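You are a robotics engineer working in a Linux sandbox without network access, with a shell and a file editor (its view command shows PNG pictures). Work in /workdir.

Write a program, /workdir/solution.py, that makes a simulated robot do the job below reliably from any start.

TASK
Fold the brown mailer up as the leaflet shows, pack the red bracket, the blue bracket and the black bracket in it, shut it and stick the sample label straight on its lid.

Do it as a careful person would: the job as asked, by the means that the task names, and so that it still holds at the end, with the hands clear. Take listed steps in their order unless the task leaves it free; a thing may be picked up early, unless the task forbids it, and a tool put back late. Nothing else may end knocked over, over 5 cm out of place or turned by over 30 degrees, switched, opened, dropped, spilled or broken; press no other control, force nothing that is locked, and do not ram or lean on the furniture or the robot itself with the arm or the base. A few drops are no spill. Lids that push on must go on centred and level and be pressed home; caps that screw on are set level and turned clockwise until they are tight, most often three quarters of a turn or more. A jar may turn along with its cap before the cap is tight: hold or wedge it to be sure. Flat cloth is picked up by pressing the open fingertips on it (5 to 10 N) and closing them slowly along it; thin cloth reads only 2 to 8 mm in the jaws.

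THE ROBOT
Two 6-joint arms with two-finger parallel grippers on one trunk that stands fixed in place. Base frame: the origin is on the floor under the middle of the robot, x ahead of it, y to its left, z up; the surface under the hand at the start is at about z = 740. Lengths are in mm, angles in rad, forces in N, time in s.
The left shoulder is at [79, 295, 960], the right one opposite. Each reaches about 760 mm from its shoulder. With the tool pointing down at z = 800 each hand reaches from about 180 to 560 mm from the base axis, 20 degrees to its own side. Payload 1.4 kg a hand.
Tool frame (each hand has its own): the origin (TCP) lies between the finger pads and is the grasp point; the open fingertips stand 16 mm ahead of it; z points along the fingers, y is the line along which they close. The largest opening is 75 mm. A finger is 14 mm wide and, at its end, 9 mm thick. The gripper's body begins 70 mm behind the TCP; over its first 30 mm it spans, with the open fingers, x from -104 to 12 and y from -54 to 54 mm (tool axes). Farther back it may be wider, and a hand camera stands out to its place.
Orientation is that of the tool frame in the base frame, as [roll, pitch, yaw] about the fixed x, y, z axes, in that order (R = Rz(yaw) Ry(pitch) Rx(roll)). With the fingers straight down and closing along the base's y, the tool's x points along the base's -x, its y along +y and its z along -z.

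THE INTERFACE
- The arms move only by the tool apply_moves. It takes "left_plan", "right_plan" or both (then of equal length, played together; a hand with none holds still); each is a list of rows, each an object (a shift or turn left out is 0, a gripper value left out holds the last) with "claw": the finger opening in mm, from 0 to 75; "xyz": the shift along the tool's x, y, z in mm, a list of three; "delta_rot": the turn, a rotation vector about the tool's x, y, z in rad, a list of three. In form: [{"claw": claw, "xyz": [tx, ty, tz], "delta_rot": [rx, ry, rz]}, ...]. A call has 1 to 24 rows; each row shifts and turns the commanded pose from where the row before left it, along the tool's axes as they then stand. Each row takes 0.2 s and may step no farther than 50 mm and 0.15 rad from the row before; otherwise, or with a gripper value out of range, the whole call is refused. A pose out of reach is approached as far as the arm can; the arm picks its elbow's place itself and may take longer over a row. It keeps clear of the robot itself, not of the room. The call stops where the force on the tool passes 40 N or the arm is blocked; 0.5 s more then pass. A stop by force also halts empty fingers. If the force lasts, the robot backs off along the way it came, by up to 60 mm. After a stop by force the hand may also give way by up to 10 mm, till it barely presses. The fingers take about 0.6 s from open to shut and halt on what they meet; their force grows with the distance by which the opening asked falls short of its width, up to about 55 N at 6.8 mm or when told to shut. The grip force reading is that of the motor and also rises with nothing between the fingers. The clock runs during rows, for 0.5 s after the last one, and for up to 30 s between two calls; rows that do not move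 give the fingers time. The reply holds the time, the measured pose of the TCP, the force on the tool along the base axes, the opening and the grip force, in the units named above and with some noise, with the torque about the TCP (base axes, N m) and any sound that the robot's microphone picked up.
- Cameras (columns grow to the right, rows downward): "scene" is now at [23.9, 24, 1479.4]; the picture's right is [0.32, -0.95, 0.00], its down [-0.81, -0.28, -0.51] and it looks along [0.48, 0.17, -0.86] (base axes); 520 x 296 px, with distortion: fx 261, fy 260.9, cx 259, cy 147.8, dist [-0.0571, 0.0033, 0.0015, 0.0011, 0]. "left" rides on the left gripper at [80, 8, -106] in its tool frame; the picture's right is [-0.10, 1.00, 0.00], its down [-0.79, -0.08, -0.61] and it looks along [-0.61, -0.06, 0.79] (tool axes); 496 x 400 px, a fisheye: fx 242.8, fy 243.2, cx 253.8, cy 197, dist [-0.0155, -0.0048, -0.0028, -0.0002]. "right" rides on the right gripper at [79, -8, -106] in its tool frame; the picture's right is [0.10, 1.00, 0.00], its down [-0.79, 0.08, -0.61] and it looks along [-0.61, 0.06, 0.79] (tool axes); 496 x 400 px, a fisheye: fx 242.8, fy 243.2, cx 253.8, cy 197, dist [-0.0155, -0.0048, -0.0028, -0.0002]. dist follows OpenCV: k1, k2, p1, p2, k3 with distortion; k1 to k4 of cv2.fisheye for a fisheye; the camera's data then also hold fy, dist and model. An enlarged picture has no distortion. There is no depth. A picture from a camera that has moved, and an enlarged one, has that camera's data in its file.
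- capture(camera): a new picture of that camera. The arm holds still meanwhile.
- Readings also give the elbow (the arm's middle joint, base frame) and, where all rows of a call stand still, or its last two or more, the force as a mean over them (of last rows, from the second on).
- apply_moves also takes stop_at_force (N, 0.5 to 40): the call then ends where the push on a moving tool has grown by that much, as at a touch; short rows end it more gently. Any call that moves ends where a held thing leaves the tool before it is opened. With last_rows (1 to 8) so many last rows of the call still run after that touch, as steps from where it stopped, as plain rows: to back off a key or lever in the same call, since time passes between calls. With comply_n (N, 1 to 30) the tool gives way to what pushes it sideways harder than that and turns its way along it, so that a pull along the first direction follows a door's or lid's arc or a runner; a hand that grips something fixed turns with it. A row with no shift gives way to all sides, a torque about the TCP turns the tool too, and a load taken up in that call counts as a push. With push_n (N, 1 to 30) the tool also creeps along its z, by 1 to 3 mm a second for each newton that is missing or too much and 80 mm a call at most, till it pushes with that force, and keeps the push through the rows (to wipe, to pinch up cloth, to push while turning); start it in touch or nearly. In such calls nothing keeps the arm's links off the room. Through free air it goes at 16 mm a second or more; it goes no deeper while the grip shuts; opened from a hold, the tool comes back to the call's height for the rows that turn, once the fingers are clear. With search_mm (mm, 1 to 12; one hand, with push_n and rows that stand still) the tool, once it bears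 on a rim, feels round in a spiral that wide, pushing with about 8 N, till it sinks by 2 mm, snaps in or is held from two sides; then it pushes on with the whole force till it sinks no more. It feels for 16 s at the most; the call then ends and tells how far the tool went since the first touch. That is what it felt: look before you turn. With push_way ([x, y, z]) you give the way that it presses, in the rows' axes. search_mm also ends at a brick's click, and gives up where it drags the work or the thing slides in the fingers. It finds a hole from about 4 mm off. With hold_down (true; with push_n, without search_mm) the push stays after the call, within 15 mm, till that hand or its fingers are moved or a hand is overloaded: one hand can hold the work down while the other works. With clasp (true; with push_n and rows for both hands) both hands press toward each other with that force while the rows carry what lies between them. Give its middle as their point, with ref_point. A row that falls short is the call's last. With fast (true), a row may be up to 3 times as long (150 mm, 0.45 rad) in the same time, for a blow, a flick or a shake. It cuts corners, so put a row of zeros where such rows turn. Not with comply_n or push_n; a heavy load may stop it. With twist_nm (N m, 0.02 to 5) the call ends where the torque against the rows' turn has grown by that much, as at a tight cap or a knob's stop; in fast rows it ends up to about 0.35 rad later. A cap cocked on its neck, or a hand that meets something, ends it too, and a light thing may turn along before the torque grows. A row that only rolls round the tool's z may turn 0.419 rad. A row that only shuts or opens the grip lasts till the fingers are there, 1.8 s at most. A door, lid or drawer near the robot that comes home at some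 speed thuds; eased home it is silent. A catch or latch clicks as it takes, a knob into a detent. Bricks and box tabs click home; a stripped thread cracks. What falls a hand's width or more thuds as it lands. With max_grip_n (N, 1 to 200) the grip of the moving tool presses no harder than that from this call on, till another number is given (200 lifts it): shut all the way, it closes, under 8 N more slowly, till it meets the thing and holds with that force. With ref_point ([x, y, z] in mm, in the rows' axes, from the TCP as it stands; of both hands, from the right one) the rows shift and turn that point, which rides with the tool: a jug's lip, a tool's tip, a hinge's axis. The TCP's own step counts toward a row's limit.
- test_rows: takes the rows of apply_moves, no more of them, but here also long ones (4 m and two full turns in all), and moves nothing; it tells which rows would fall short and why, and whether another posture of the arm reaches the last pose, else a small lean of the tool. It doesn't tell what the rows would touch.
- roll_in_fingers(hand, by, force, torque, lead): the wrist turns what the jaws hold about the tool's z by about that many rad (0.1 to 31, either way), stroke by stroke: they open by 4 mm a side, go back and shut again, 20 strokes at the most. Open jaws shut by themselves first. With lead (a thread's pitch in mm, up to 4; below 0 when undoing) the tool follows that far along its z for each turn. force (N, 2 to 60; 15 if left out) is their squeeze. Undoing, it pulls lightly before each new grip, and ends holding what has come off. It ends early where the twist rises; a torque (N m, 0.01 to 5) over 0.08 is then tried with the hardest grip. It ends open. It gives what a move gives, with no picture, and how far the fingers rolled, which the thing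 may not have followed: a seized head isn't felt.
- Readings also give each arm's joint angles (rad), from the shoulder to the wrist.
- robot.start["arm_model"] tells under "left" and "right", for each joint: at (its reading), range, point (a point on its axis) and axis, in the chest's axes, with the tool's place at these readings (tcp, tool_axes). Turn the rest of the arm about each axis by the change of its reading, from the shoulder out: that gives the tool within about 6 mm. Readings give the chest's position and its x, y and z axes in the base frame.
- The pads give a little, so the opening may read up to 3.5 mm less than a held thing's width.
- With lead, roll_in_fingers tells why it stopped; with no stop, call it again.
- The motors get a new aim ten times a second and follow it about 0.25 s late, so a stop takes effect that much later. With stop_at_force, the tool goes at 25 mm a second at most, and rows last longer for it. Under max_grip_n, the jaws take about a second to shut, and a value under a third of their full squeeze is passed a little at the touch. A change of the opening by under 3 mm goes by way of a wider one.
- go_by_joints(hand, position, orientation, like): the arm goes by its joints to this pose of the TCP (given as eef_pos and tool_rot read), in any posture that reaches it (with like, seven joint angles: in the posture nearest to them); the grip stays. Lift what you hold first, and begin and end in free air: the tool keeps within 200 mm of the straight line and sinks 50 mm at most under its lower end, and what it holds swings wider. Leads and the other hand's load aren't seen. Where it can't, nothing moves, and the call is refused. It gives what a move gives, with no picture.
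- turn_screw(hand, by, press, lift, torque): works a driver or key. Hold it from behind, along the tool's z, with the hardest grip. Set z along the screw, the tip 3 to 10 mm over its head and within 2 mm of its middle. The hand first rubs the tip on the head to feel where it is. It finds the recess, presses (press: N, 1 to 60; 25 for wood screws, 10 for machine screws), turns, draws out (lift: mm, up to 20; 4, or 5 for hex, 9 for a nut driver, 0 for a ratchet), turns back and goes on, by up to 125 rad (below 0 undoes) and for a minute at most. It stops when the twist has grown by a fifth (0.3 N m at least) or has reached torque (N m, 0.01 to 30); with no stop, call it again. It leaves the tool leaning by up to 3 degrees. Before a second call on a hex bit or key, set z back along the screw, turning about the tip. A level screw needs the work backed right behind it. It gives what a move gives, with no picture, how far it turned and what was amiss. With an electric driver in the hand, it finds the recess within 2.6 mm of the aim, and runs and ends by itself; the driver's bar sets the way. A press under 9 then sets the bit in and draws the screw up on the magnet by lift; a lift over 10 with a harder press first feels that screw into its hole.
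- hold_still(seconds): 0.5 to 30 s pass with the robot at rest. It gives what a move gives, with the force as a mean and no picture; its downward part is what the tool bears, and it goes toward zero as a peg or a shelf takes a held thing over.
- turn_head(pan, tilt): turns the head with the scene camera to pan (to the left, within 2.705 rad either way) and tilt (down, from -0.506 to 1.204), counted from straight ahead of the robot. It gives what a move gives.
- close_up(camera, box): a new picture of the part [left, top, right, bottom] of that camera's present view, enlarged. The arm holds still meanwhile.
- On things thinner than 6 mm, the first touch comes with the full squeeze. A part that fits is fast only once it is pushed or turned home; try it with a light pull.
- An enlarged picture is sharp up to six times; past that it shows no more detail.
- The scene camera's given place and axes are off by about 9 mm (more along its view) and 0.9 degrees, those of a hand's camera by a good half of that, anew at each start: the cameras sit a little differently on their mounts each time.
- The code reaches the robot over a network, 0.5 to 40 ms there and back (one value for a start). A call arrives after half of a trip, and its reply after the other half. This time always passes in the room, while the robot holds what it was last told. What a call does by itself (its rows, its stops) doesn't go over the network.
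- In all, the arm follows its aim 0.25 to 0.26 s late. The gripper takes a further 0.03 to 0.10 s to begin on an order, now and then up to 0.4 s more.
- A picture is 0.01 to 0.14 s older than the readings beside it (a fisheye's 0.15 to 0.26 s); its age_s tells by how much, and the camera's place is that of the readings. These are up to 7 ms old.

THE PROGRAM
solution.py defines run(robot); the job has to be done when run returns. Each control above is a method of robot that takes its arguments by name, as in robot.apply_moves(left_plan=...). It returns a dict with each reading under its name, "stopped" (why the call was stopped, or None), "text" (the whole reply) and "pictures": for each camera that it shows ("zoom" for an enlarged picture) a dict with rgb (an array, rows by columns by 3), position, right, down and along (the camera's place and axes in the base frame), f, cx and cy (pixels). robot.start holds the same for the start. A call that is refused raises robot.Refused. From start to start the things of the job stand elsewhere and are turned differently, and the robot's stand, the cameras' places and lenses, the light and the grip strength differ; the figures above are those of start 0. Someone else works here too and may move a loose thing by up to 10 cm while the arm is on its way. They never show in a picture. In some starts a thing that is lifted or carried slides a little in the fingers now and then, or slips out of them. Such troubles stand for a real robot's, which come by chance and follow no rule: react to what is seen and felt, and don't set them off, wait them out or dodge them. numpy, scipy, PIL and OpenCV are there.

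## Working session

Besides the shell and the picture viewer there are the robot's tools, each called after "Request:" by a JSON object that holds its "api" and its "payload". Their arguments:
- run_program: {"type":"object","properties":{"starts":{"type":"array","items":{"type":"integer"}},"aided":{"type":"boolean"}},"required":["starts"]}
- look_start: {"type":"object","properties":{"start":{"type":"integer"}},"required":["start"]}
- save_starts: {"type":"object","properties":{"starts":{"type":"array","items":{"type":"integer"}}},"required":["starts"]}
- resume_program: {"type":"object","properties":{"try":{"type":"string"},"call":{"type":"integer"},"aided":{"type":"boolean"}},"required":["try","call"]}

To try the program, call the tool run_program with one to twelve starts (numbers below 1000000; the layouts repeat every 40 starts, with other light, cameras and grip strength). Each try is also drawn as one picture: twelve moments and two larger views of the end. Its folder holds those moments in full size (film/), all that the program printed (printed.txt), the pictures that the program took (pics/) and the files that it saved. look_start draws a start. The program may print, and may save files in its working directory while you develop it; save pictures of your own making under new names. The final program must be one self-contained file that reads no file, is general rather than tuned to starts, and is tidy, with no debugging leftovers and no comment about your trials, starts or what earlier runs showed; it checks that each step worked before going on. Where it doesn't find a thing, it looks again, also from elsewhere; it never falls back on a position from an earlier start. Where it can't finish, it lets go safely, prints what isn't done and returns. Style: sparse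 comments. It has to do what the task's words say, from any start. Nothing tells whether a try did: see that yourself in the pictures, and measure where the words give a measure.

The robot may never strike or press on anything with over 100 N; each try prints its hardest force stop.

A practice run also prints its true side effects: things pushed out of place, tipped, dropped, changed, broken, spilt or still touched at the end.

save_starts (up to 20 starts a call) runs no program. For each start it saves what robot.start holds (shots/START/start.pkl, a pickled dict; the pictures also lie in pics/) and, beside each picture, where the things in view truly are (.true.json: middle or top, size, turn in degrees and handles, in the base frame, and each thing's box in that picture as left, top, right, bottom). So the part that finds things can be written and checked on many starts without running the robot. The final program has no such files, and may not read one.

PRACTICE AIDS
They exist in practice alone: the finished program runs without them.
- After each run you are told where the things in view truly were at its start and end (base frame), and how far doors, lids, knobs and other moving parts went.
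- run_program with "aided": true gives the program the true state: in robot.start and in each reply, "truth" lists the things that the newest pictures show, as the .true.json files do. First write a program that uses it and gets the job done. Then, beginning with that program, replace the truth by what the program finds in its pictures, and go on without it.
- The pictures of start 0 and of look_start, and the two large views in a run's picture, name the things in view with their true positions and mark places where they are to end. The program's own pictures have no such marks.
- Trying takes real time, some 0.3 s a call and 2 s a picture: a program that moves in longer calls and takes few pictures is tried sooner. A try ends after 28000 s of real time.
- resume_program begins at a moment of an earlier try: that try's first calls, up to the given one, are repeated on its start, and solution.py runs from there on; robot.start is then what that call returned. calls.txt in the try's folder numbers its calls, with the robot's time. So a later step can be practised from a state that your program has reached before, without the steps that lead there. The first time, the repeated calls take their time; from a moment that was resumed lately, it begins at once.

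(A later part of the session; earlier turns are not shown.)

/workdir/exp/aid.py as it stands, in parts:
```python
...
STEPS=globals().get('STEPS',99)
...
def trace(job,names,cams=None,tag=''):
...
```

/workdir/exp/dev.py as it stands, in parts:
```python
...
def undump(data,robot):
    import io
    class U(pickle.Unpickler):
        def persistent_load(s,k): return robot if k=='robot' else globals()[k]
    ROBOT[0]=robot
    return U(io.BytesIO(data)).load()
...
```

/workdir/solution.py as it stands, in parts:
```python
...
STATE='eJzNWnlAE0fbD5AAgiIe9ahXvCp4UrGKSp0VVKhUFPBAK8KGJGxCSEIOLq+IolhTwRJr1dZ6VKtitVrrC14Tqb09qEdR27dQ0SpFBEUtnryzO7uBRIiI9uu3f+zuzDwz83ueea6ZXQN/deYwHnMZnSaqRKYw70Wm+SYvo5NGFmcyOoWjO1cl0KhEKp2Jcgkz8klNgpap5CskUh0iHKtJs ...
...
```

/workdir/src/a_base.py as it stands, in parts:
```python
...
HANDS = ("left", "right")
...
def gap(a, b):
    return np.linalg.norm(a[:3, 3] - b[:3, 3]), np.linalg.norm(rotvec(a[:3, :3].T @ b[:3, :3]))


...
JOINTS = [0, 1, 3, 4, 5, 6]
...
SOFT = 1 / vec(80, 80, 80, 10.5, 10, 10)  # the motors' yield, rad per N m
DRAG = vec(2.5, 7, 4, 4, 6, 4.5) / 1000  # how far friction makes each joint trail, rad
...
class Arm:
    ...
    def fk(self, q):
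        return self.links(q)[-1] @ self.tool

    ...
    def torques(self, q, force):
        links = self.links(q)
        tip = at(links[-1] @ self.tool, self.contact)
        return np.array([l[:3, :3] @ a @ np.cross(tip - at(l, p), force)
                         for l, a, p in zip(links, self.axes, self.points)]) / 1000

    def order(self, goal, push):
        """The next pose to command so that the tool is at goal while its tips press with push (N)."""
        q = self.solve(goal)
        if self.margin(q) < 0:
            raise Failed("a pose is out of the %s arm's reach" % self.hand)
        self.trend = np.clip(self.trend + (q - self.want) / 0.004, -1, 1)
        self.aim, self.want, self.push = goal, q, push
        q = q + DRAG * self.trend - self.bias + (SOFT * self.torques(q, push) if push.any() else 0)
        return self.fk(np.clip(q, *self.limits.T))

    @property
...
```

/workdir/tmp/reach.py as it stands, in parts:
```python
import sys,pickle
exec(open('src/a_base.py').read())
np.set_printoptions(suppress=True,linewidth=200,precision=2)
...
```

```bash
cd /workdir && cat exp/aid.py exp/dev.py exp/off.py tmp/cfg.py build.py; cat src/d_see.py src/h_find.py
```

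```text
NAMES={'front wall':'front','back wall':'back','lid':'lid','tuck':'tuck','tuck flap':'tuck','lid tuck':'tuck'}
for _s in SIDES: NAMES.update({_s+' outer wall':_s+' outer',_s+' wall top':_s+' top',_s+' inner wall':_s+' inner',_s+' front ear':_s+' front ear',_s+' back ear':_s+' back ear',_s+' lid wing':_s+' wing'})
MINE=MINE+('Watch',)
def pz(T): return '(%.0f %.0f %.0f)'%(*T[:2,3],np.degrees(yaw_of(T)))
def sh(n): return ''.join(w[0] for w in n.split()) if ' ' in n else n
def tpose(t,z=TABLE): return flat(*t['centre'][:2],rad(t['yaw']),z)
_look=Watch.look
def _look2(self,camera,points=None,pad=8):
    v=_look(self,camera,points,pad); v.truth=getattr(self.rig,'truth',[]); v.arms={h:(a.pose,a.q.copy(),a.width) for h,a in self.rig.arms.items()}
    return v
Watch.look=_look2
def record(self,kind,views,**more):
    out=[dict(png=cv2.imencode('.png',v.pic['rgb'][...,::-1])[1].tobytes(),pic={k:x for k,x in v.pic.items() if k!='rgb'},cam=v.cam,camera=v.camera,tone=self.rig.eyes[v.camera].tone,robot=v.robot,truth=v.truth) for v in views]
    with open('obs.pkl','ab') as f: pickle.dump(dict(kind=kind,call=self.rig.ncalls,views=out,blocks=dict(self.bench.blocks),front=self.bench.front,gauge=getattr(self,'gauge',None),locked=list(self.locked),packed=list(self.packed),step=getattr(self,'step',''),**more),f)
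def true_box(self,views):
    ang=dict(getattr(self,'true',self.box).angles); pose=None; tilt=0; seen=set()
    for v in views:
        for t in v.truth:
            n=t['name'].replace('brown mailer ','')
            if 'now' in t and n in NAMES: ang[NAMES[n]]=t['now']; seen.add(NAMES[n])
            if t['name']=='brown mailer': pose=tpose(t); tilt=t['tilt']
    if pose is None: pose=self.box.pose
    else:
        if not hasattr(self,'gauge'): self.gauge=self.box.pose@inv(pose); print('gauge',at(self.gauge,pose[:3,3])-pose[:3,3],np.degrees(yaw_of(self.gauge)).round(1))
        pose=self.gauge@pose
    for n in ang:
        if n not in seen and self.doubt.get(n,0)>6: ang[n]=self.box.angles[n]
    b=Box(pose,ang); b.tilt=tilt; b.seen=seen
    return b
def told(self,old,new,hand):
    d=distances(new.pose,old.pose); s=' '.join('%s=%.0f'%(sh(k),v) for k,v in new.angles.items() if abs(v-getattr(self,'said',{}).get(k,0))>2.5)
    self.said=dict(getattr(self,'said',{}),**{k:v for k,v in new.angles.items() if abs(v-getattr(self,'said',{}).get(k,0))>2.5})
    if s or d>4: print('   #%d'%self.rig.ncalls,(pz(new.pose)+' d%.0f'%d if d>4 else ''),'tilt%d'%new.tilt if new.tilt>2 else '',s)
def _observe(self,hand=None):
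    views=self.views(hand); more=[]; b=true_box(self,views)
    for n in [n for n,d in self.doubt.items() if d>6][:4]:
        if n not in b.seen:
            more.append(self.look('scene',b.cloud([n]),2)); b=true_box(self,views+more)
    record(self,'box',views,hand=hand,prior=(self.box.pose,dict(self.box.angles),dict(self.doubt)),true=(b.pose,b.angles,b.seen,b.tilt))
    told(self,self.box,b,hand); self.true=b; self.box=Box(b.pose,b.angles); self.doubt={}
if not globals().get('UNAIDED'): Watch.observe=_observe
_approach=Job.approach
def _approach2(self,make,mate=None,look=None):
    import traceback
    w=_approach(self,make,mate,look); f=traceback.extract_stack()[-2].name
    if w.room<4: print('   %s %s room %.0f'%(f,w.hand,w.room))
    return w
Job.approach=_approach2
_fp=Job.find_place
def _fp2(self,works,wishes=()):
    t=time.time(); p=_fp(self,works,wishes)
    print('   place',pz(p) if distances(p,self.box.pose)>1 else 'stay','%.0f'%self.rate(self.bench,works,p[None],-12)[0],['%.0f'%self.rate(self.bench,[w],p[None],-12)[0] for w in wishes],'%.0fs'%(time.time()-t)); return p
Job.find_place=_fp2
_pending=Job.pending
def _pending2(self):
    what,step=_pending(self); self.step=step.__name__ if step else 'end'; self.nstep=getattr(self,'nstep',0)+1
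    self.rig.last=None; so=sys.stdout; sys.stdout=io.StringIO(); dump(self,'s%d'%self.rig.ncalls,0); sys.stdout=so
    print('%s #%d %.0fs'%(self.step,self.rig.ncalls,time.time()-T0))
    if self.step in STOP or self.nfail>=MAXFAIL or self.nstep>STEPS: raise SystemExit
    return what,step
Job.pending=_pending2
_wd=Job.withdraw; Job.nfail=0
def _wd2(self):
    self.nfail+=1; print('   withdraw #%d'%self.rig.ncalls); self.rig.look('scene',zoom_box(self.rig,self.box.cloud(),30)); _wd(self)
Job.withdraw=_wd2
for _n in ('sight_bracket','sight_label'):
    def _w(self,*a,_f=getattr(Watch,_n),_n=_n):
        seen=[]; self.look=lambda *b: (seen.append(Watch.look(self,*b)),seen[-1])[1]
        try: p=_f(self,*a)
        finally: del self.look
        record(self,_n,seen,args=a,found=p)
        name=a[0]+' bracket' if _n=='sight_bracket' else 'sample label'; t=[t for t in seen[0].truth if t['name']==name]
        if p is None: print('   no',name,'in',seen[0].camera)
        elif t and hasattr(self,'gauge'):
            e=inv(self.gauge@tpose(t[0],p[2,3]))@p; a=np.degrees(wrap(yaw_of(e),np.pi))
            if np.abs(e[:2,3]).max()>5 or abs(a)>10: print('   %s in %s off'%(name,seen[0].camera),e[:2,3].round(),a.round())
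        return p
    setattr(Watch,_n,_w)
import sys,io
STEPS=globals().get('STEPS',99)
STOP=globals().get('STOP',()); MAXFAIL=globals().get('MAXFAIL',2)
def run(robot):
    global T0; T0=time.time()
    try:
        if 'STATE' in globals():
            job=undump(zlib.decompress(base64.b64decode(STATE)),robot); job.nfail=job.nstep=0
            if 'prepare' in globals(): prepare(job)
        else:
            ROBOT[0]=robot; job=Job(robot); job.get_ready(); job.observe()
        job.work()
    except SystemExit: pass
    except Failed as e: print('GAVE UP',e)
def trace(job,names,cams=None,tag=''):
    "prints after every move of these Job methods"
    import traceback
    for fn in ('move','grip','wait'):
        def w(self,*a,_f=getattr(Rig,fn),_fn=fn,**k):
            r=_f(self,*a,**k); st=[f for f in traceback.extract_stack() if f.name in names]
            if st and not any(f.name in ('travel','approach') for f in traceback.extract_stack()):
                hs=[h for h in HANDS if h in k or (_fn=='grip' and a[0]==h)] or [getattr(job,'lasthand','left')]; h=job.lasthand=hs[0]; A=self[h]; n=self.ncalls
                b=true_box(job,[job.look(h if c=='hand' else c,job.box.cloud()) for c in cams]) if cams else job.box; job.true=b
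                B=inv(b.pose); e=rotvec((B@A.pose)[:3,:3]@(B@A.aim)[:3,:3].T)
                print('    #%d %s'%(n,_fn[0]),h[0],at(B@A.pose,TIP).round(),'err',(at(B@A.pose,TIP)-at(B@A.aim,TIP)).round(),np.degrees(e).round(),'w%.1f/%.0f g%.0f F%.0f'%(A.width,A.claw,A.squeeze,np.linalg.norm(A.force)),
                      ' '.join('%s=%.0f'%(sh(k),b.angles[k]) for k in WATCHED if k in getattr(b,'seen',[k])),'d%.0f t%d'%(distances(b.pose,job.box.pose),getattr(b,'tilt',0)),file=open('trace.txt','a'))
            return r
        setattr(Rig,fn,w)
import pickle, base64, zlib, time
np.set_printoptions(suppress=True,linewidth=200,precision=2)
_call=Rig.call
def _counted(self,name,**a):
    self.ncalls=getattr(self,'ncalls',0)+1
    r=_call(self,name,**a)
    odd=[l for l in r['text'].split('\n') if not l.startswith(('clock','left_','right_','chest','head pan','taken','stops so far')) and 'joints allow' not in l and 'times; it has' not in l]
    if odd or r['stopped']: print('  [%d]'%self.ncalls,' | '.join(odd).replace('; the commanded pose is now the measured one','').replace(', approached as far as the arm can','')[:200])
    if 'truth' in r: self.truth=r['truth']
    return r
Rig.call=_counted
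def dump(obj,name,calls):
    class P(pickle.Pickler):
        def persistent_id(s,o):
            if o is ROBOT[0]: return 'robot'
            if isinstance(o,type) and o.__name__ in MINE: return o.__name__
    with open(name+'.state','wb') as f: P(f).dump(obj)
    print('STATE',name,calls)
def undump(data,robot):
    import io
    class U(pickle.Unpickler):
        def persistent_load(s,k): return robot if k=='robot' else globals()[k]
    ROBOT[0]=robot
    return U(io.BytesIO(data)).load()
ROBOT=[object()]; MINE=('Rig','Arm','Eye','Box','Bench','Job','View')
import glob,base64,zlib,types,pickle,time
for _p in sorted(glob.glob('/workdir/src/[a-y]_*.py')): exec(open(_p).read())
np.set_printoptions(suppress=True,linewidth=200,precision=2)
LAY=pickle.load(open('/workdir/tmp/lay.pkl','rb')); EDGE=pickle.load(open('/workdir/tmp/edge.pkl','rb'))
def layout(n,brackets=False):
    rig=Rig(types.SimpleNamespace(start=pickle.load(open('/workdir/shots/%d/start.pkl'%n,'rb'))))
    L,E=LAY[n],EDGE[n]; P=lambda t,z=TABLE: flat(*t['centre'][:2],rad(t['yaw']),z)
    b=Bench(); b.front=E['front']; lab=P(L['sample label'],815)
    b.put('feeder',lab,(-60,60),(-18,102),(-75,2)); b.put('label',lab,(-32,32),(-42,40),(-8,8))
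    t=E['tray']; b.put('tray',np.eye(4),t[:2],t[2:],(700,782))
    b.put('wall',np.eye(4),(0,1200),(t[3]+850,1500),(600,1600)); b.put('leaflet',np.eye(4),(b.front+425,1500),(-900,900),(600,1600))
    B={c:P(L[c+' bracket']) for c in ('red','blue','black')}
    if brackets:
        for c,p in B.items(): b.put(c,p,(-12,12),(-33,33),(0,36))
    return rig,b,Box(P(L['brown mailer'])),B,lab
def pz(T): return '(%3.0f %4.0f %4.0f)'%(*T[:2,3],np.degrees(yaw_of(T)))
exec(open('/workdir/exp/dev.py').read())
def load(p): return undump(open(p,'rb').read(),None)
def sheet(ims,cols,scale=1,name='tmp/m.png'):
    h=max(i.shape[0] for i in ims); w=max(i.shape[1] for i in ims); o=np.zeros((h*-(-len(ims)//cols),w*cols,3),np.uint8)
    for k,i in enumerate(ims): o[k//cols*h:k//cols*h+i.shape[0],k%cols*w:k%cols*w+i.shape[1]]=i
    cv2.imwrite('/workdir/'+name,cv2.resize(o[...,::-1],None,fx=scale,fy=scale,interpolation=cv2.INTER_AREA))
def asview(g,pic,cam='scene'):
    e=g.eyes[cam]; v=View(e.corrected(pic),camera_pose(pic)@nudge(e.error),e.tone); v.raw=pic; v.camera=cam; return v
def why(rig,b,w,steps=None,top=3,mate=None):
    steps=steps or w.steps; arm=rig[w.hand]; out={}
    for poses,claw,cloud,touched,_ in steps:
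        q=arm.solve(poses); bl=balls(arm,poses); hp=spread(poses,hand_points(claw))
        d={'reach':reach(arm,poses),'trunk':(trunk_gap(bl)-RADII).min(1),'own':elbow_room(poses,claw,cloud,touched)}
        for n in b.blocks:
            if n in w.but: continue
            o=Bench(); o.blocks={n:b.blocks[n]}; d[n]=np.minimum(o.distance(hp,4),np.nan_to_num(o.distance(np.nan_to_num(bl[:,LINKS]),RADII[LINKS]+4)))
        if mate is not None: d['mate']=apart(bl,mate)-22
        for k,v in d.items(): out[k]=np.minimum(out.get(k,99),np.nan_to_num(v,nan=-99))
    tot=np.min(list(out.values()),0)
    print('   reachable',(out['reach']>0).sum(),'of',len(tot))
    for k in np.argsort(-tot)[:top]:
        p=steps[min(1,len(steps)-1)][0][k]
        print('   ',k,{n:int(v[k]) for n,v in out.items() if v[k]<10},'z',p[:3,2].round(2),'x',p[:3,0].round(2))
exec(open('/workdir/exp/aid.py').read().split('_look=Watch.look')[0])
def obs(run):
    out=[]
    with open('/workdir/runs/%s/obs.pkl'%run,'rb') as f:
        while True:
            try: out.append(pickle.load(f))
            except EOFError: return out
def mkview(d):
    pic=dict(d['pic'],rgb=cv2.imdecode(np.frombuffer(d['png'],np.uint8),1)[...,::-1].copy()); v=View(pic,d['cam'],d['tone']); v.robot=d['robot']; v.camera=d['camera']; v.truth=d['truth']; return v
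STOP=('set_front',); MAXFAIL=1; WATCHED=['front']; STEPS=4
def prepare(job): trace(job,('pry_front','haul'),('hand',))
import sys,glob,base64,zlib
parts=sorted(glob.glob('src/[a-y]_*.py'))
s=''.join(open(p).read() for p in parts)
for extra in sys.argv[1:]:
    if extra.endswith('.state'): s+='\nSTATE=%r\n'%base64.b64encode(zlib.compress(open(extra,'rb').read())).decode()
    else: s+='\n\n'+open(extra).read()
open('solution.py','w').write(s)
compile(s,'solution.py','exec')


OUTLINE = both([
    (0, -103.3), (5.5, -104.8), (9.5, -108.8), (11, -114.3), (90.2, -114.3), (90.2, -112.5), (117.5, -110.8),
    (142, -96.8), (142, -64), (138, -60), (142, -58.2), (151.4, -58.2), (151.4, -53.9), (213.8, -50.8),
    (213.8, -41), (216, -39.5), (216, -20), (213.8, -18.5), (213.8, 18.5), (216, 20), (216, 39.5), (213.8, 41),
    (213.8, 50.8), (151.4, 53.9), (151.4, 58.2), (142, 58.2), (138, 60), (142, 64), (142, 96.8), (117.5, 110.8),
    (90.2, 112.5), (90.2, 114.5), (92.3, 119.2), (102.6, 125.6), (114.7, 138.7), (130.8, 164.3), (130.8, 201.2),
    (82.6, 217.6), (82.6, 224.6), (77.1, 224.6), (77.1, 253), (76.1, 260.7), (72.2, 268.4), (64.7, 274.5),
    (54.5, 277)])


def edge_points(poly, step=5.0, shortest=7.0):
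    """Points along a counter-clockwise outline, and the outward normals there."""
    points, normals = [], []
    for a, b in zip(poly, np.roll(poly, -1, 0)):
        length = np.linalg.norm(b - a)
        if length >= shortest:
            t = (b - a) / length
            count = max(1, int(length / step))
            for s in 2 + (length - 4) * (np.arange(count) + 0.5) / count:
                points.append([*(a + t * s), 0])
                normals.append([t[1], -t[0], 0])
    return np.array(points), np.array(normals)


# ---------------------------------------------------------------- seeing

class View:
    """A picture, its camera's believed pose, and how like card or bench each pixel is."""

    def __init__(self, pic, cam, tone):
        self.pic, self.cam = pic, cam
        f = np.log(pic["rgb"].astype(np.float32) + 4)
        self.red = f[..., 0] - f[..., 1] - tone[0]
        self.blue = f[..., 2] - f[..., 1] - tone[1]
        self.light = pic["rgb"].mean(-1, dtype=np.float32) / tone[2]
        self.card = (self.red - 1.5 * self.blue) / 0.5
        self.green = 1 - (self.red + 0.583 * self.blue) / 0.292
        self.white = (self.light > 1.2) & (self.card < 0.6) & (self.green < 0.6)
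        self.bluish = (self.blue > 0.42) & (self.red < 0)
        self.black = (self.light < 0.3) & (self.red < 0.7) & ~self.bluish

    def px(self, points):
        return project(self.pic, self.cam, points)


def bench_tone(pic):
    rgb = cv2.blur(pic["rgb"].astype(np.float32), (3, 3))
    f = np.log(rgb + 4)
    u, v = f[..., 0] - f[..., 1], f[..., 2] - f[..., 1]
    ok = (rgb[..., 1] > 70) & (u < -0.08) & (u > -0.6) & (v < 0) & (v > -0.45) & (u + v < -0.24)
    return np.median(u[ok]), np.median(v[ok]), np.median(rgb[ok].mean(-1))


def plan_grid(z, cell, xs=(100, 900), ys=(-600, 700)):
    gx, gy = np.meshgrid(np.arange(*xs, cell), np.arange(*ys, cell), indexing="ij")
    return np.stack([gx, gy, np.full(gx.shape, z)], -1)


def find_blank(view):
    """Rough pose of the flat blank in a scene view, and how well it fits (0 to 1)."""
    cell, half = 4.0, 62
    grid = plan_grid(TABLE + CARD, cell)
    uv = view.px(grid)
    light = np.nan_to_num(sample(view.light, uv))
    card = np.nan_to_num(sample(view.card, uv))
    is_card = (card > 0.55) & (card < 1.7) & (light > 0.55)
    is_bench = (np.nan_to_num(sample(view.green, uv)) > 0.55) & (light > 0.5)
    vote = is_card.astype(np.float32) - is_bench
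    middle, best = vec(0, 70), (-np.inf,)
    for yaw in rad(np.arange(0, 360, 3)):
        poly = (OUTLINE - middle) @ rot(Z * yaw)[:2, :2].T / cell + half
        inside = cv2.fillPoly(np.zeros((2 * half + 1,) * 2, np.uint8), [np.rint(poly[:, ::-1]).astype(np.int32)], 1)
        ring = cv2.dilate(inside, np.ones((9, 9), np.uint8)) - inside
        kernel = inside.astype(np.float32) - ring
        score = cv2.filter2D(vote, -1, kernel, borderType=cv2.BORDER_CONSTANT) / np.abs(kernel).sum()
        k = np.unravel_index(score.argmax(), score.shape)
        if score[k] > best[0]:
            best = score[k], grid[k], yaw
    score, p, yaw = best
    return flat(p[0], p[1], yaw) @ frame(p=(0, -middle[1], 0)), score


def card_edges(view, uv, normal, reach):
    """How far along each normal the card gives way to the bench, or nan."""
    s = np.arange(-reach - 3, reach + 3.1, 0.5)
    line = uv[:, None] + s[:, None] * normal[:, None]
    red, card = sample(view.red, line), sample(view.card, line)
    green, light = sample(view.green, line), sample(view.light, line)
    inner, outer = slice(0, -13), slice(13, None)
    middle = (red[:, inner] + red[:, outer]) / 2
    here, ahead = red[:, 6:-7], red[:, 7:-6]
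    ok = ((here > middle) & (ahead <= middle) & (card[:, inner] > 0.6) & (green[:, outer] > 0.6)
          & (light[:, inner] > 0.45) & (light[:, outer] > 0.45))
    where = np.where(ok, s[6:-7] + 0.5 * (here - middle) / np.maximum(here - ahead, 1e-6), np.inf)
    found = where[np.arange(len(uv)), np.abs(where).argmin(1)]
    return np.where(np.isfinite(found), found, np.nan)


def image_normals(view, cam, points, tangents, outward):
    uv = project(view.pic, cam, points)
    t = unit(project(view.pic, cam, points + tangents) - uv + 1e-9)
    n = np.c_[t[:, 1], -t[:, 0]]
    return uv, n * np.sign(((project(view.pic, cam, points + outward) - uv) * n).sum(1))[:, None]


def sight_blank(view, blank, reaches=(24, 14, 7, 4, 3)):
    """Matches the flat blank's outline: its points, their outward normals, their pixels and the normals there."""
    points, outward = edge_points(OUTLINE)
    start = inv(blank) @ view.cam
    facing = ((start[:3, 3] - points) * outward).sum(1) > 0
    points[:, 2] = np.where(facing, MID, CARD)
    x = np.zeros(6)
    for reach in reaches:
        uv, n = image_normals(view, start @ nudge(x), points, np.cross(Z, outward), outward)
        d = card_edges(view, uv, n, reach)
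        ok = np.isfinite(d)
        if ok.sum() < 60:
            return None
        seen = uv[ok] + n[ok] * d[ok, None]

        def misfit(x):
            off = ((project(view.pic, start @ nudge(x), points[ok]) - seen) * n[ok]).sum(1)
            return np.r_[off, x[:3] / 40, x[3:] / 0.2]

        fit = least_squares(misfit, x, loss="soft_l1", f_scale=reach / 8, x_scale=[1, 1, 1, .004, .004, .004])
        x = fit.x
    if np.median(np.abs(fit.fun)) > 0.9:
        return None
    return {"points": points[ok], "seen": seen, "normal": n[ok], "cam": start @ nudge(x), "pic": view.pic}


def find_tip(pic, light, guess):
    """The topmost point of the dark finger near a guessed pixel."""
    u0, v0 = int(guess[0]) - 24, int(guess[1]) - 24
    patch = cv2.resize(light[v0:v0 + 64, u0:u0 + 48], None, fx=4, fy=4, interpolation=cv2.INTER_CUBIC)
    level = (np.percentile(patch, 8) + np.median(patch[:64])) / 2
    _, parts = cv2.connectedComponents((patch < level).astype(np.uint8))
    roots = parts[-1][parts[-1] > 0]
    if not len(roots):
        return None
    v, u = np.nonzero(parts == np.bincount(roots).argmax())
    top = v <= v.min() + 4
    if v.min() == 0 or np.ptp(u[top]) > 28:
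        return None
    return vec(u0 + (u[top].mean() + 0.5) / 4 - 0.5, v0 + v.min() / 4 - 0.5)


# ---------------------------------------------------------------- finding the loose things and the clutter

FEEDER_TOP = TABLE + 75
BRACKETS = ("red", "blue", "black")
BRACKET = [cuboid((-12, 12), (-22, 22), (0, 6)), cuboid((-4, 4), (-30, 30), (0, 30)),
           cuboid((-7, 7), (-33, -20), (28, 36)), cuboid((-7, 7), (20, 33), (28, 36))]
FEEDER = (-60, 60), (-18, 102), (-75, 2)


class Plan:
    """A view as it falls on a level plane."""

    def __init__(self, view, z, cell, xs=(150, 900), ys=(-600, 750)):
        self.view, self.z, self.cell = view, z, cell
        self.grid = plan_grid(z, cell, xs, ys)
        self.uv = view.px(self.grid)

    def of(self, mask):
        return np.nan_to_num(sample(mask.astype(np.float32), self.uv)) > 0.5

    def disc(self, size):
        return cv2.getStructuringElement(cv2.MORPH_ELLIPSE, (int(size / self.cell) | 1,) * 2)

    def blobs(self, mask, close=0, trim=0):
        """The points of each patch of a mask, with gaps closed and thin parts trimmed."""
        mask = cv2.morphologyEx(mask.astype(np.uint8), cv2.MORPH_CLOSE, self.disc(close))
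        count, parts = cv2.connectedComponents(cv2.morphologyEx(mask, cv2.MORPH_OPEN, self.disc(trim)))
        return [self.grid[parts == k] for k in range(1, count)]

    def area(self, points):
        return len(points) * self.cell ** 2

    def shadow(self, solids):
        """The cells that convex solids hide from the camera."""
        eye, mask = self.view.cam[:3, 3], np.zeros(self.grid.shape[:2], np.uint8)
        for corners in solids:
            cast = eye + (corners - eye) * ((eye[2] - self.z) / np.maximum(eye[2] - corners[:, 2:], 20))
            cells = (cast - self.grid[0, 0])[:, 1::-1] / self.cell
            cv2.fillConvexPoly(mask, cv2.convexHull(np.rint(cells * 8).astype(np.int32)), 1, shift=3)
        return mask > 0


def around(point, half):
    return [(p - half, p + half) for p in point[:2]]


def find_bench(view):
    """The bench's edges, and what stands along its back and to the right."""
    bench, plan = Bench(), Plan(view, TABLE, 4)
    green = plan.of((view.green > 0.55) & (view.green < 1.6) & (view.light > 0.55))
    xs, ys = plan.grid[:, 0, 0], plan.grid[0, :, 1]
    bench.front = xs[np.argmax(green[:, np.abs(ys - 150) < 300].mean(1) > 0.3)] + 4
    left = ys[np.flatnonzero(green[(xs > bench.front) & (xs < bench.front + 450)].mean(0) > 0.25)[-1]]
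    here, tall = np.eye(4), (600, 1600)
    bench.put("left wall", here, (-500, 1500), (left, 1500), tall)
    bench.put("back wall", here, (bench.front + 640, 1500), (-1500, 1500), tall)
    band = (plan.grid[..., 0] > bench.front + 420) & (plan.grid[..., 0] < bench.front + 620) & (plan.grid[..., 1] < left)
    for k, foot in enumerate(plan.blobs(plan.of(view.white) & band, 130, 30)):
        if plan.area(foot) > 9000:
            x = foot[:, 0].min()
            y = foot[foot[:, 0] < x + 60, 1]
            bench.put("leaflet %d" % k, here, (x - 2, 1500), (y.min() - 10, y.max() + 5), (600, TABLE + 310))
    trays = [b for b in plan.blobs(plan.of(view.bluish), 0, 0) if plan.area(b) > 9000]
    if trays:
        (x0, y0, _), (x1, y1, _) = trays[0].min(0), trays[0].max(0)
        bench.put("tray", here, (x0 - 5, x1), (y0, y1 + 6), (600, TABLE + 42))
        bench.put("fixtures", here, (bench.front, x1 + 60), (-1500, y0 - 15), (600, TABLE + 70))
    return bench


def find_label(view, z=FEEDER_TOP, near=None):
    """Poses of the label-sized white patches at that height, their y along their length and away from the robot."""
    plan = Plan(view, z, 2.5) if near is None else Plan(view, z, 0.7, *around(near, 130))
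    found = []
    for blob in plan.blobs(plan.of(view.white), 14, 22):
        (x, y), sides, angle = cv2.minAreaRect(blob[:, :2].astype(np.float32))
        misfit = np.abs(np.sort(sides) - (60, 80)).max()
        if misfit < 12 and plan.area(blob) > 0.75 * np.prod(sides):
            yaw = wrap(rad(angle + 90 * (sides[0] > sides[1])) + np.pi / 2, np.pi) - np.pi / 2
            found.append((misfit, flat(x, y, yaw, z)))
    return [pose for _, pose in sorted(found, key=lambda f: f[0])]


def on_feeder(view, label):
    """The label's pose with its y toward the feeder, or None if it lies on none."""
    for pose in (label, label @ flat(0, 0, np.pi, 0)):
        top = sample(view.green, view.px(at(pose, cuboid((-42, -21, 0, 21, 42), (56, 70, 84), [0]))))
        light = sample(view.light, view.px(at(pose, cuboid((-42, 0, 42), (56, 84), [0]))))
        if np.nanmedian(top) < 0.5 and np.nanmedian(light) < 0.85:
            return pose
    return None


def axis_pose(points):
    middle = points.mean(0)
    along = np.linalg.eigh(np.cov(points[:, :2].T))[1][:, 1]
    return flat(*middle[:2], np.arctan2(along[1], along[0]) - np.pi / 2)


def find_bracket(view, colour, hidden, near=None, floor=TABLE):
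    """A bracket's pose, or None. What is seen against the hidden solids doesn't count."""
    z = floor + 18
    plan = Plan(view, z, 2) if near is None else Plan(view, z, 1, *around(near, 170))
    mask = {"red": (view.red > 0.9) & (view.blue > -0.25), "blue": view.bluish, "black": view.black}[colour]
    free = ~plan.shadow(hidden)
    ground = ((view.green if floor == TABLE else view.card) > 0.5) & (view.light > 0.3)
    ring = tipped(Z, np.arange(0, 360, 15))[:, 0] * (30, 50, 0)
    blobs = [b for b in plan.blobs(plan.of(mask) & free, 9, 5)
             if 600 < plan.area(b) < 4200 and np.ptp(b, axis=0).max() < 100
             and np.nan_to_num(sample(ground * 1.0, view.px(at(shifted(axis_pose(b), Z * (z - TABLE)), ring)))).mean() > 0.45]
    if not blobs:
        return None
    blob = max(blobs, key=len) if near is None else min(blobs, key=lambda b: np.linalg.norm(b.mean(0) - near) / len(b))
    seen = pose = axis_pose(blob)
    pose = shifted(pose, Z * (floor - TABLE))
    for _ in range(5):
        drawn = plan.grid[plan.shadow([at(pose, solid) for solid in BRACKET]) & free]
        if len(drawn) < 20:
            return None
        drawn = axis_pose(drawn)
        turn = 0.8 * wrap(yaw_of(seen) - yaw_of(drawn), np.pi)
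        pose = shifted(pose @ flat(0, 0, turn, 0), seen[:3, 3] - drawn[:3, 3])
    return pose
```

```bash
cd /workdir; ls exp runs | tail -70 | tr '\n' ' '; cat runs/118_start12/trace.txt | tail -30
```

```text
056_start6 057_start6 058_start6 059_start6 060_start6 061_start6 062_start6 063_start6 064_start6 065_start6 066_start6 067_start6 068_start6 069_start6 070_start6 071_start6 072_start6 073_start6 074_start6 075_start6 076_start6 077_start6 078_start6 079_start6 080_start6 081_start6 082_start6 083_start6 084_start6 085_start6 086_start6 087_start6 088_start6 089_start6 090_start6 091_start6 092_start6 093_start6 094_start6 095_start6 096_start6 097_start6 098_start6 099_start6 100_start6 101_start6 102_start6 103_start6 104_start6 105_start6 106_start6 107_start6 108_start6 109_start6 110_start6 111_start6 112_start6 113_start6 114_start0 114_start1 114_start11 114_start19 114_start3 114_start39 115_start12 115_start2 115_start6 116_start12 117_start2 118_start12     #86 m l [-48. -83.  14.] err [ 0. -1.  1.] [-0. -0. -0.] w75.2/75 g0 F2 front=0 d0 t0
    #88 m l [-52. -80.  -1.] err [-4.  2. -4.] [0. 1. 1.] w75.1/75 g0 F18 front=0 d0 t0
    #90 g l [-51. -83.  -2.] err [-4.  1. -5.] [1. 0. 0.] w65.3/65 g3 F18 front=0 d2 t0
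    #92 g l [-52. -84.  -2.] err [-4.  1. -5.] [1. 0. 0.] w62.5/62 g5 F18 front=0 d3 t0
    #94 m l [-51. -83.   4.] err [-3. -2. -5.] [1. 0. 0.] w61.8/62 g2 F19 front=9 d3 t0
    #96 g l [-51. -83.   4.] err [-3. -2. -5.] [0. 0. 0.] w60.1/58 g10 F15 front=9 d3 t0
    #98 m l [-52. -81.   6.] err [-4. -2. -6.] [0. 1. 0.] w59.8/58 g9 F16 front=13 d3 t0
    #100 m l [-52. -81.   8.] err [-4. -3. -6.] [0. 1. 0.] w59.6/58 g8 F16 front=18 d3 t0
    #102 w l [-51. -80.   8.] err [-3. -2. -6.] [0. 1. 0.] w59.4/58 g7 F15 front=18 d3 t0
    #104 m l [-50. -81.  12.] err [-2. -3. -3.] [-0.  0.  0.] w59.5/58 g7 F10 front=18 d3 t0
    #106 m l [-52. -90.  13.] err [-4. -5. -3.] [-0.  1. -0.] w74.7/75 g0 F9 front=5 d5 t0
    #108 m l [-48. -87.  69.] err [ 0. -1. -2.] [0. 0. 0.] w74.9/75 g0 F11 front=5 d5 t0
    #119 m l [-22. -80.  19.] err [ 0.  2. -0.] [ 0. -0.  0.] w74.9/75 g0 F2 front=5 d0 t0
    #121 m l [-29. -80.  -3.] err [-7.  3. -7.] [ 1.  2. -0.] w75.1/75 g0 F20 front=5 d0 t0
    #123 g l [-27. -80.  -2.] err [-5.  2. -6.] [ 1.  2. -0.] w65.7/65 g6 F17 front=5 d0 t0
    #125 g l [-27. -82.  -1.] err [-5.  1. -5.] [ 1.  1. -0.] w62.9/61 g6 F18 front=5 d1 t0
    #127 m l [-27. -80.   4.] err [-5. -2. -7.] [ 0.  1. -0.] w62.6/61 g4 F16 front=14 d1 t0
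    #129 g l [-27. -82.   3.] err [-5. -2. -7.] [-0.  1. -0.] w59.6/58 g5 F15 front=13 d2 t0
    #131 m l [-28. -81.   6.] err [-6. -4. -7.] [ 0.  1. -1.] w59.6/58 g5 F16 front=17 d2 t0
    #133 g l [-28. -82.   6.] err [-6. -5. -7.] [-1.  1. -1.] w56.1/55 g9 F14 front=17 d2 t0
    #135 m l [-26. -81.   8.] err [-5. -6. -7.] [-0.  1. -1.] w55.9/55 g8 F14 front=21 d3 t0
    #137 m l [-25. -80.  10.] err [-6. -6. -8.] [-0.  1. -1.] w55.8/55 g7 F15 front=26 d4 t0
    #139 g l [-26. -82.  11.] err [-6. -7. -7.] [-1.  1. -1.] w52.8/52 g5 F13 front=25 d4 t0
```

```bash
cd /workdir && python3 - <<'E'
import re
p='src/a_base.py'; s=open(p).read()
s=s.replace('''        q = q + DRAG * self.trend - self.bias + (SOFT * self.torques(q, push) if push.any() else 0)
        return self.fk(np.clip(q, *self.limits.T))
''','''        lead = DRAG * self.trend - self.bias
        if push.any():
            # A command that lies too far off counts as a blocked arm.
            more = SOFT * self.torques(q, push)
            lead = lead + more / max(1, *np.divide(gap(self.fk(q), self.fk(q + more)), (90, 0.27)))
        return self.fk(np.clip(q + lead, *self.limits.T))
''')
open(p,'w').write(s)
p='build.py'; s=open(p).read()
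s=s.replace("""s+='\\nSTATE=%r\\n'%base64""","""s+='\\nSTATE=globals().get("STATE",[])+[%r]\\n'%base64""")
open(p,'w').write(s)
p='exp/aid.py'; s=open(p).read()
s=s.replace("job=undump(zlib.decompress(base64.b64decode(STATE)),robot); job.nfail=job.nstep=0",
"jobs=[undump(zlib.decompress(base64.b64decode(S)),robot) for S in STATE]\n            job=min(jobs,key=lambda j:sum(np.abs(j.rig[h].q-np.array(robot.start[h+'_joint angles'])[JOINTS]).sum() for h in HANDS)); job.nfail=job.nstep=0; job.rig.ncalls0=job.rig.ncalls")
open(p,'w').write(s)
E
cat build.py; cat > tmp/cfg.py <<'E'
STOP=('set_back',); MAXFAIL=1; WATCHED=['front']; STEPS=6
def prepare(job): trace(job,('pry_front','haul','set_front'),('hand',))
E
python3 build.py exp/dev.py tmp/cfg.py runs/115_start12/s80.state runs/115_start2/s81.state runs/115_start6/s80.state exp/aid.py
```

```text
import sys,glob,base64,zlib
parts=sorted(glob.glob('src/[a-y]_*.py'))
s=''.join(open(p).read() for p in parts)
for extra in sys.argv[1:]:
    if extra.endswith('.state'): s+='\nSTATE=globals().get("STATE",[])+[%r]\n'%base64.b64encode(zlib.compress(open(extra,'rb').read())).decode()
    else: s+='\n\n'+open(extra).read()
open('solution.py','w').write(s)
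compile(s,'solution.py','exec')
```

Request:
{"api": "resume_program", "payload": {"try": "115_start12", "call": 80, "aided": true}}

```text
start 12: the program ran to its end; ended at 216 s after 101 calls; force stops 0; side effects: none; picture: runs/119_start12/film.png
truly, at the start (base frame, mm): brown mailer middle [531.0, 77.0, 741.0], turned 11.0 degrees; red bracket middle [478.0, -102.0, 758.0], turned -43.0 degrees; brown mailer inside top [530.0, 81.0, 743.0], turned 11.0 degrees; blue bracket middle [538.0, -336.0, 758.0], turned 37.0 degrees; black bracket middle [399.0, -252.0, 758.0], turned 38.0 degrees; sample label middle [617.0, -220.0, 815.0], turned -89.0 degrees; brown mailer left inner wall middle [347.0, 41.0, 741.0], turned to 0.0 degrees (shut 90.0, open 0.0); brown mailer left wall top middle [379.0, 47.0, 741.0], turned to 0.0 degrees (shut 90.0, open 0.0); brown mailer left back ear middle [402.0, 138.0, 741.0], turned to 0.0 degrees (shut 90.0, open 0.0); brown mailer left outer wall middle [410.0, 54.0, 741.0], turned to -0.0 degrees (shut 90.0, open 0.0); brown mailer left front ear middle [434.0, -28.0, 741.0], turned to -0.0 degrees (shut 90.0, open 0.0); pallet bracket middle [420.0, -423.0, 762.0], turned -93.0 degrees; brown mailer left lid wing middle [396.0, 225.0, 741.0], turned to 0.0 degrees (shut 90.0, open 0.0); pallet bracket middle [520.0, -423.0, 762.0], turned -88.0 degrees; pallet bracket middle [420.0, -477.0, 762.0], turned -90.0 degrees; brown mailer back wall middle [514.0, 161.0, 741.0], turned to -0.0 degrees (shut 90.0, open 0.0)
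truly, at the end (base frame, mm): brown mailer middle [529.0, 88.0, 742.0], turned 10.0 degrees; red bracket middle [478.0, -102.0, 758.0], turned -43.0 degrees; brown mailer inside top [528.0, 92.0, 743.0], turned 10.0 degrees; blue bracket middle [538.0, -336.0, 758.0], turned 37.0 degrees; black bracket middle [399.0, -252.0, 758.0], turned 38.0 degrees; sample label middle [617.0, -220.0, 815.0], turned -89.0 degrees; pallet bracket middle [420.0, -423.0, 762.0], turned -93.0 degrees; brown mailer left lid wing middle [397.0, 237.0, 742.0], turned to 0.1 degrees (shut 90.0, open 0.0); pallet bracket middle [420.0, -477.0, 762.0], turned -90.0 degrees; brown mailer tuck flap middle [485.0, 334.0, 741.0], turned to 0.0 degrees (shut 90.0, open 0.0); brown mailer lid middle [499.0, 255.0, 742.0], turned to 0.0 degrees (shut 90.0, open 0.0); brown mailer left back ear middle [401.0, 151.0, 742.0], turned to 0.2 degrees (shut 90.0, open 0.0); pallet bracket middle [420.0, -531.0, 762.0], turned -87.0 degrees; pallet bracket middle [520.0, -423.0, 762.0], turned -88.0 degrees; shallow bracket tray middle [470.0, -477.0, 747.0], turned -90.0 degrees; pallet bracket middle [520.0, -477.0, 762.0], turned -92.0 degrees
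truly, parts that move: brown mailer left inner wall turns from 90 (shut) to 0 (open) degrees: 0 at the start, 0 to 0 on the way, -0 at the end; brown mailer left wall top turns from 90 (shut) to 0 (open) degrees: 0 at the start, -0.1 to 0 on the way, -0 at the end; brown mailer left back ear turns from 90 (shut) to 0 (open) degrees: 0 at the start, 0 to 0.2 on the way, 0.2 at the end; brown mailer left outer wall turns from 90 (shut) to 0 (open) degrees: -0 at the start, -0 to 0.6 on the way, 0.5 at the end; brown mailer left front ear turns from 90 (shut) to 0 (open) degrees: -0 at the start, -0 to 0.3 on the way, 0.3 at the end; brown mailer left lid wing turns from 90 (shut) to 0 (open) degrees: 0 at the start, 0 to 0.1 on the way, 0.1 at the end; brown mailer back wall turns from 90 (shut) to 0 (open) degrees: -0 at the start, -0 to -0 on the way, -0 at the end; brown mailer tuck flap turns from 90 (shut) to 0 (open) degrees: -0 at the start, -0 to -0 on the way, 0 at the end
lift_front #80 0s
   #114   front=10
lift_front #114 38s
   #117   front=5
   #161 (520 89 10) d7  front=23
lift_front #161 89s
   place (440 230 -120) 14 ['14'] 4s
   #164   front=6
   haul right room -2
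While trying to raise the front wall: the fingers missed the front wall
   withdraw #171
lift_front #181 117s
```

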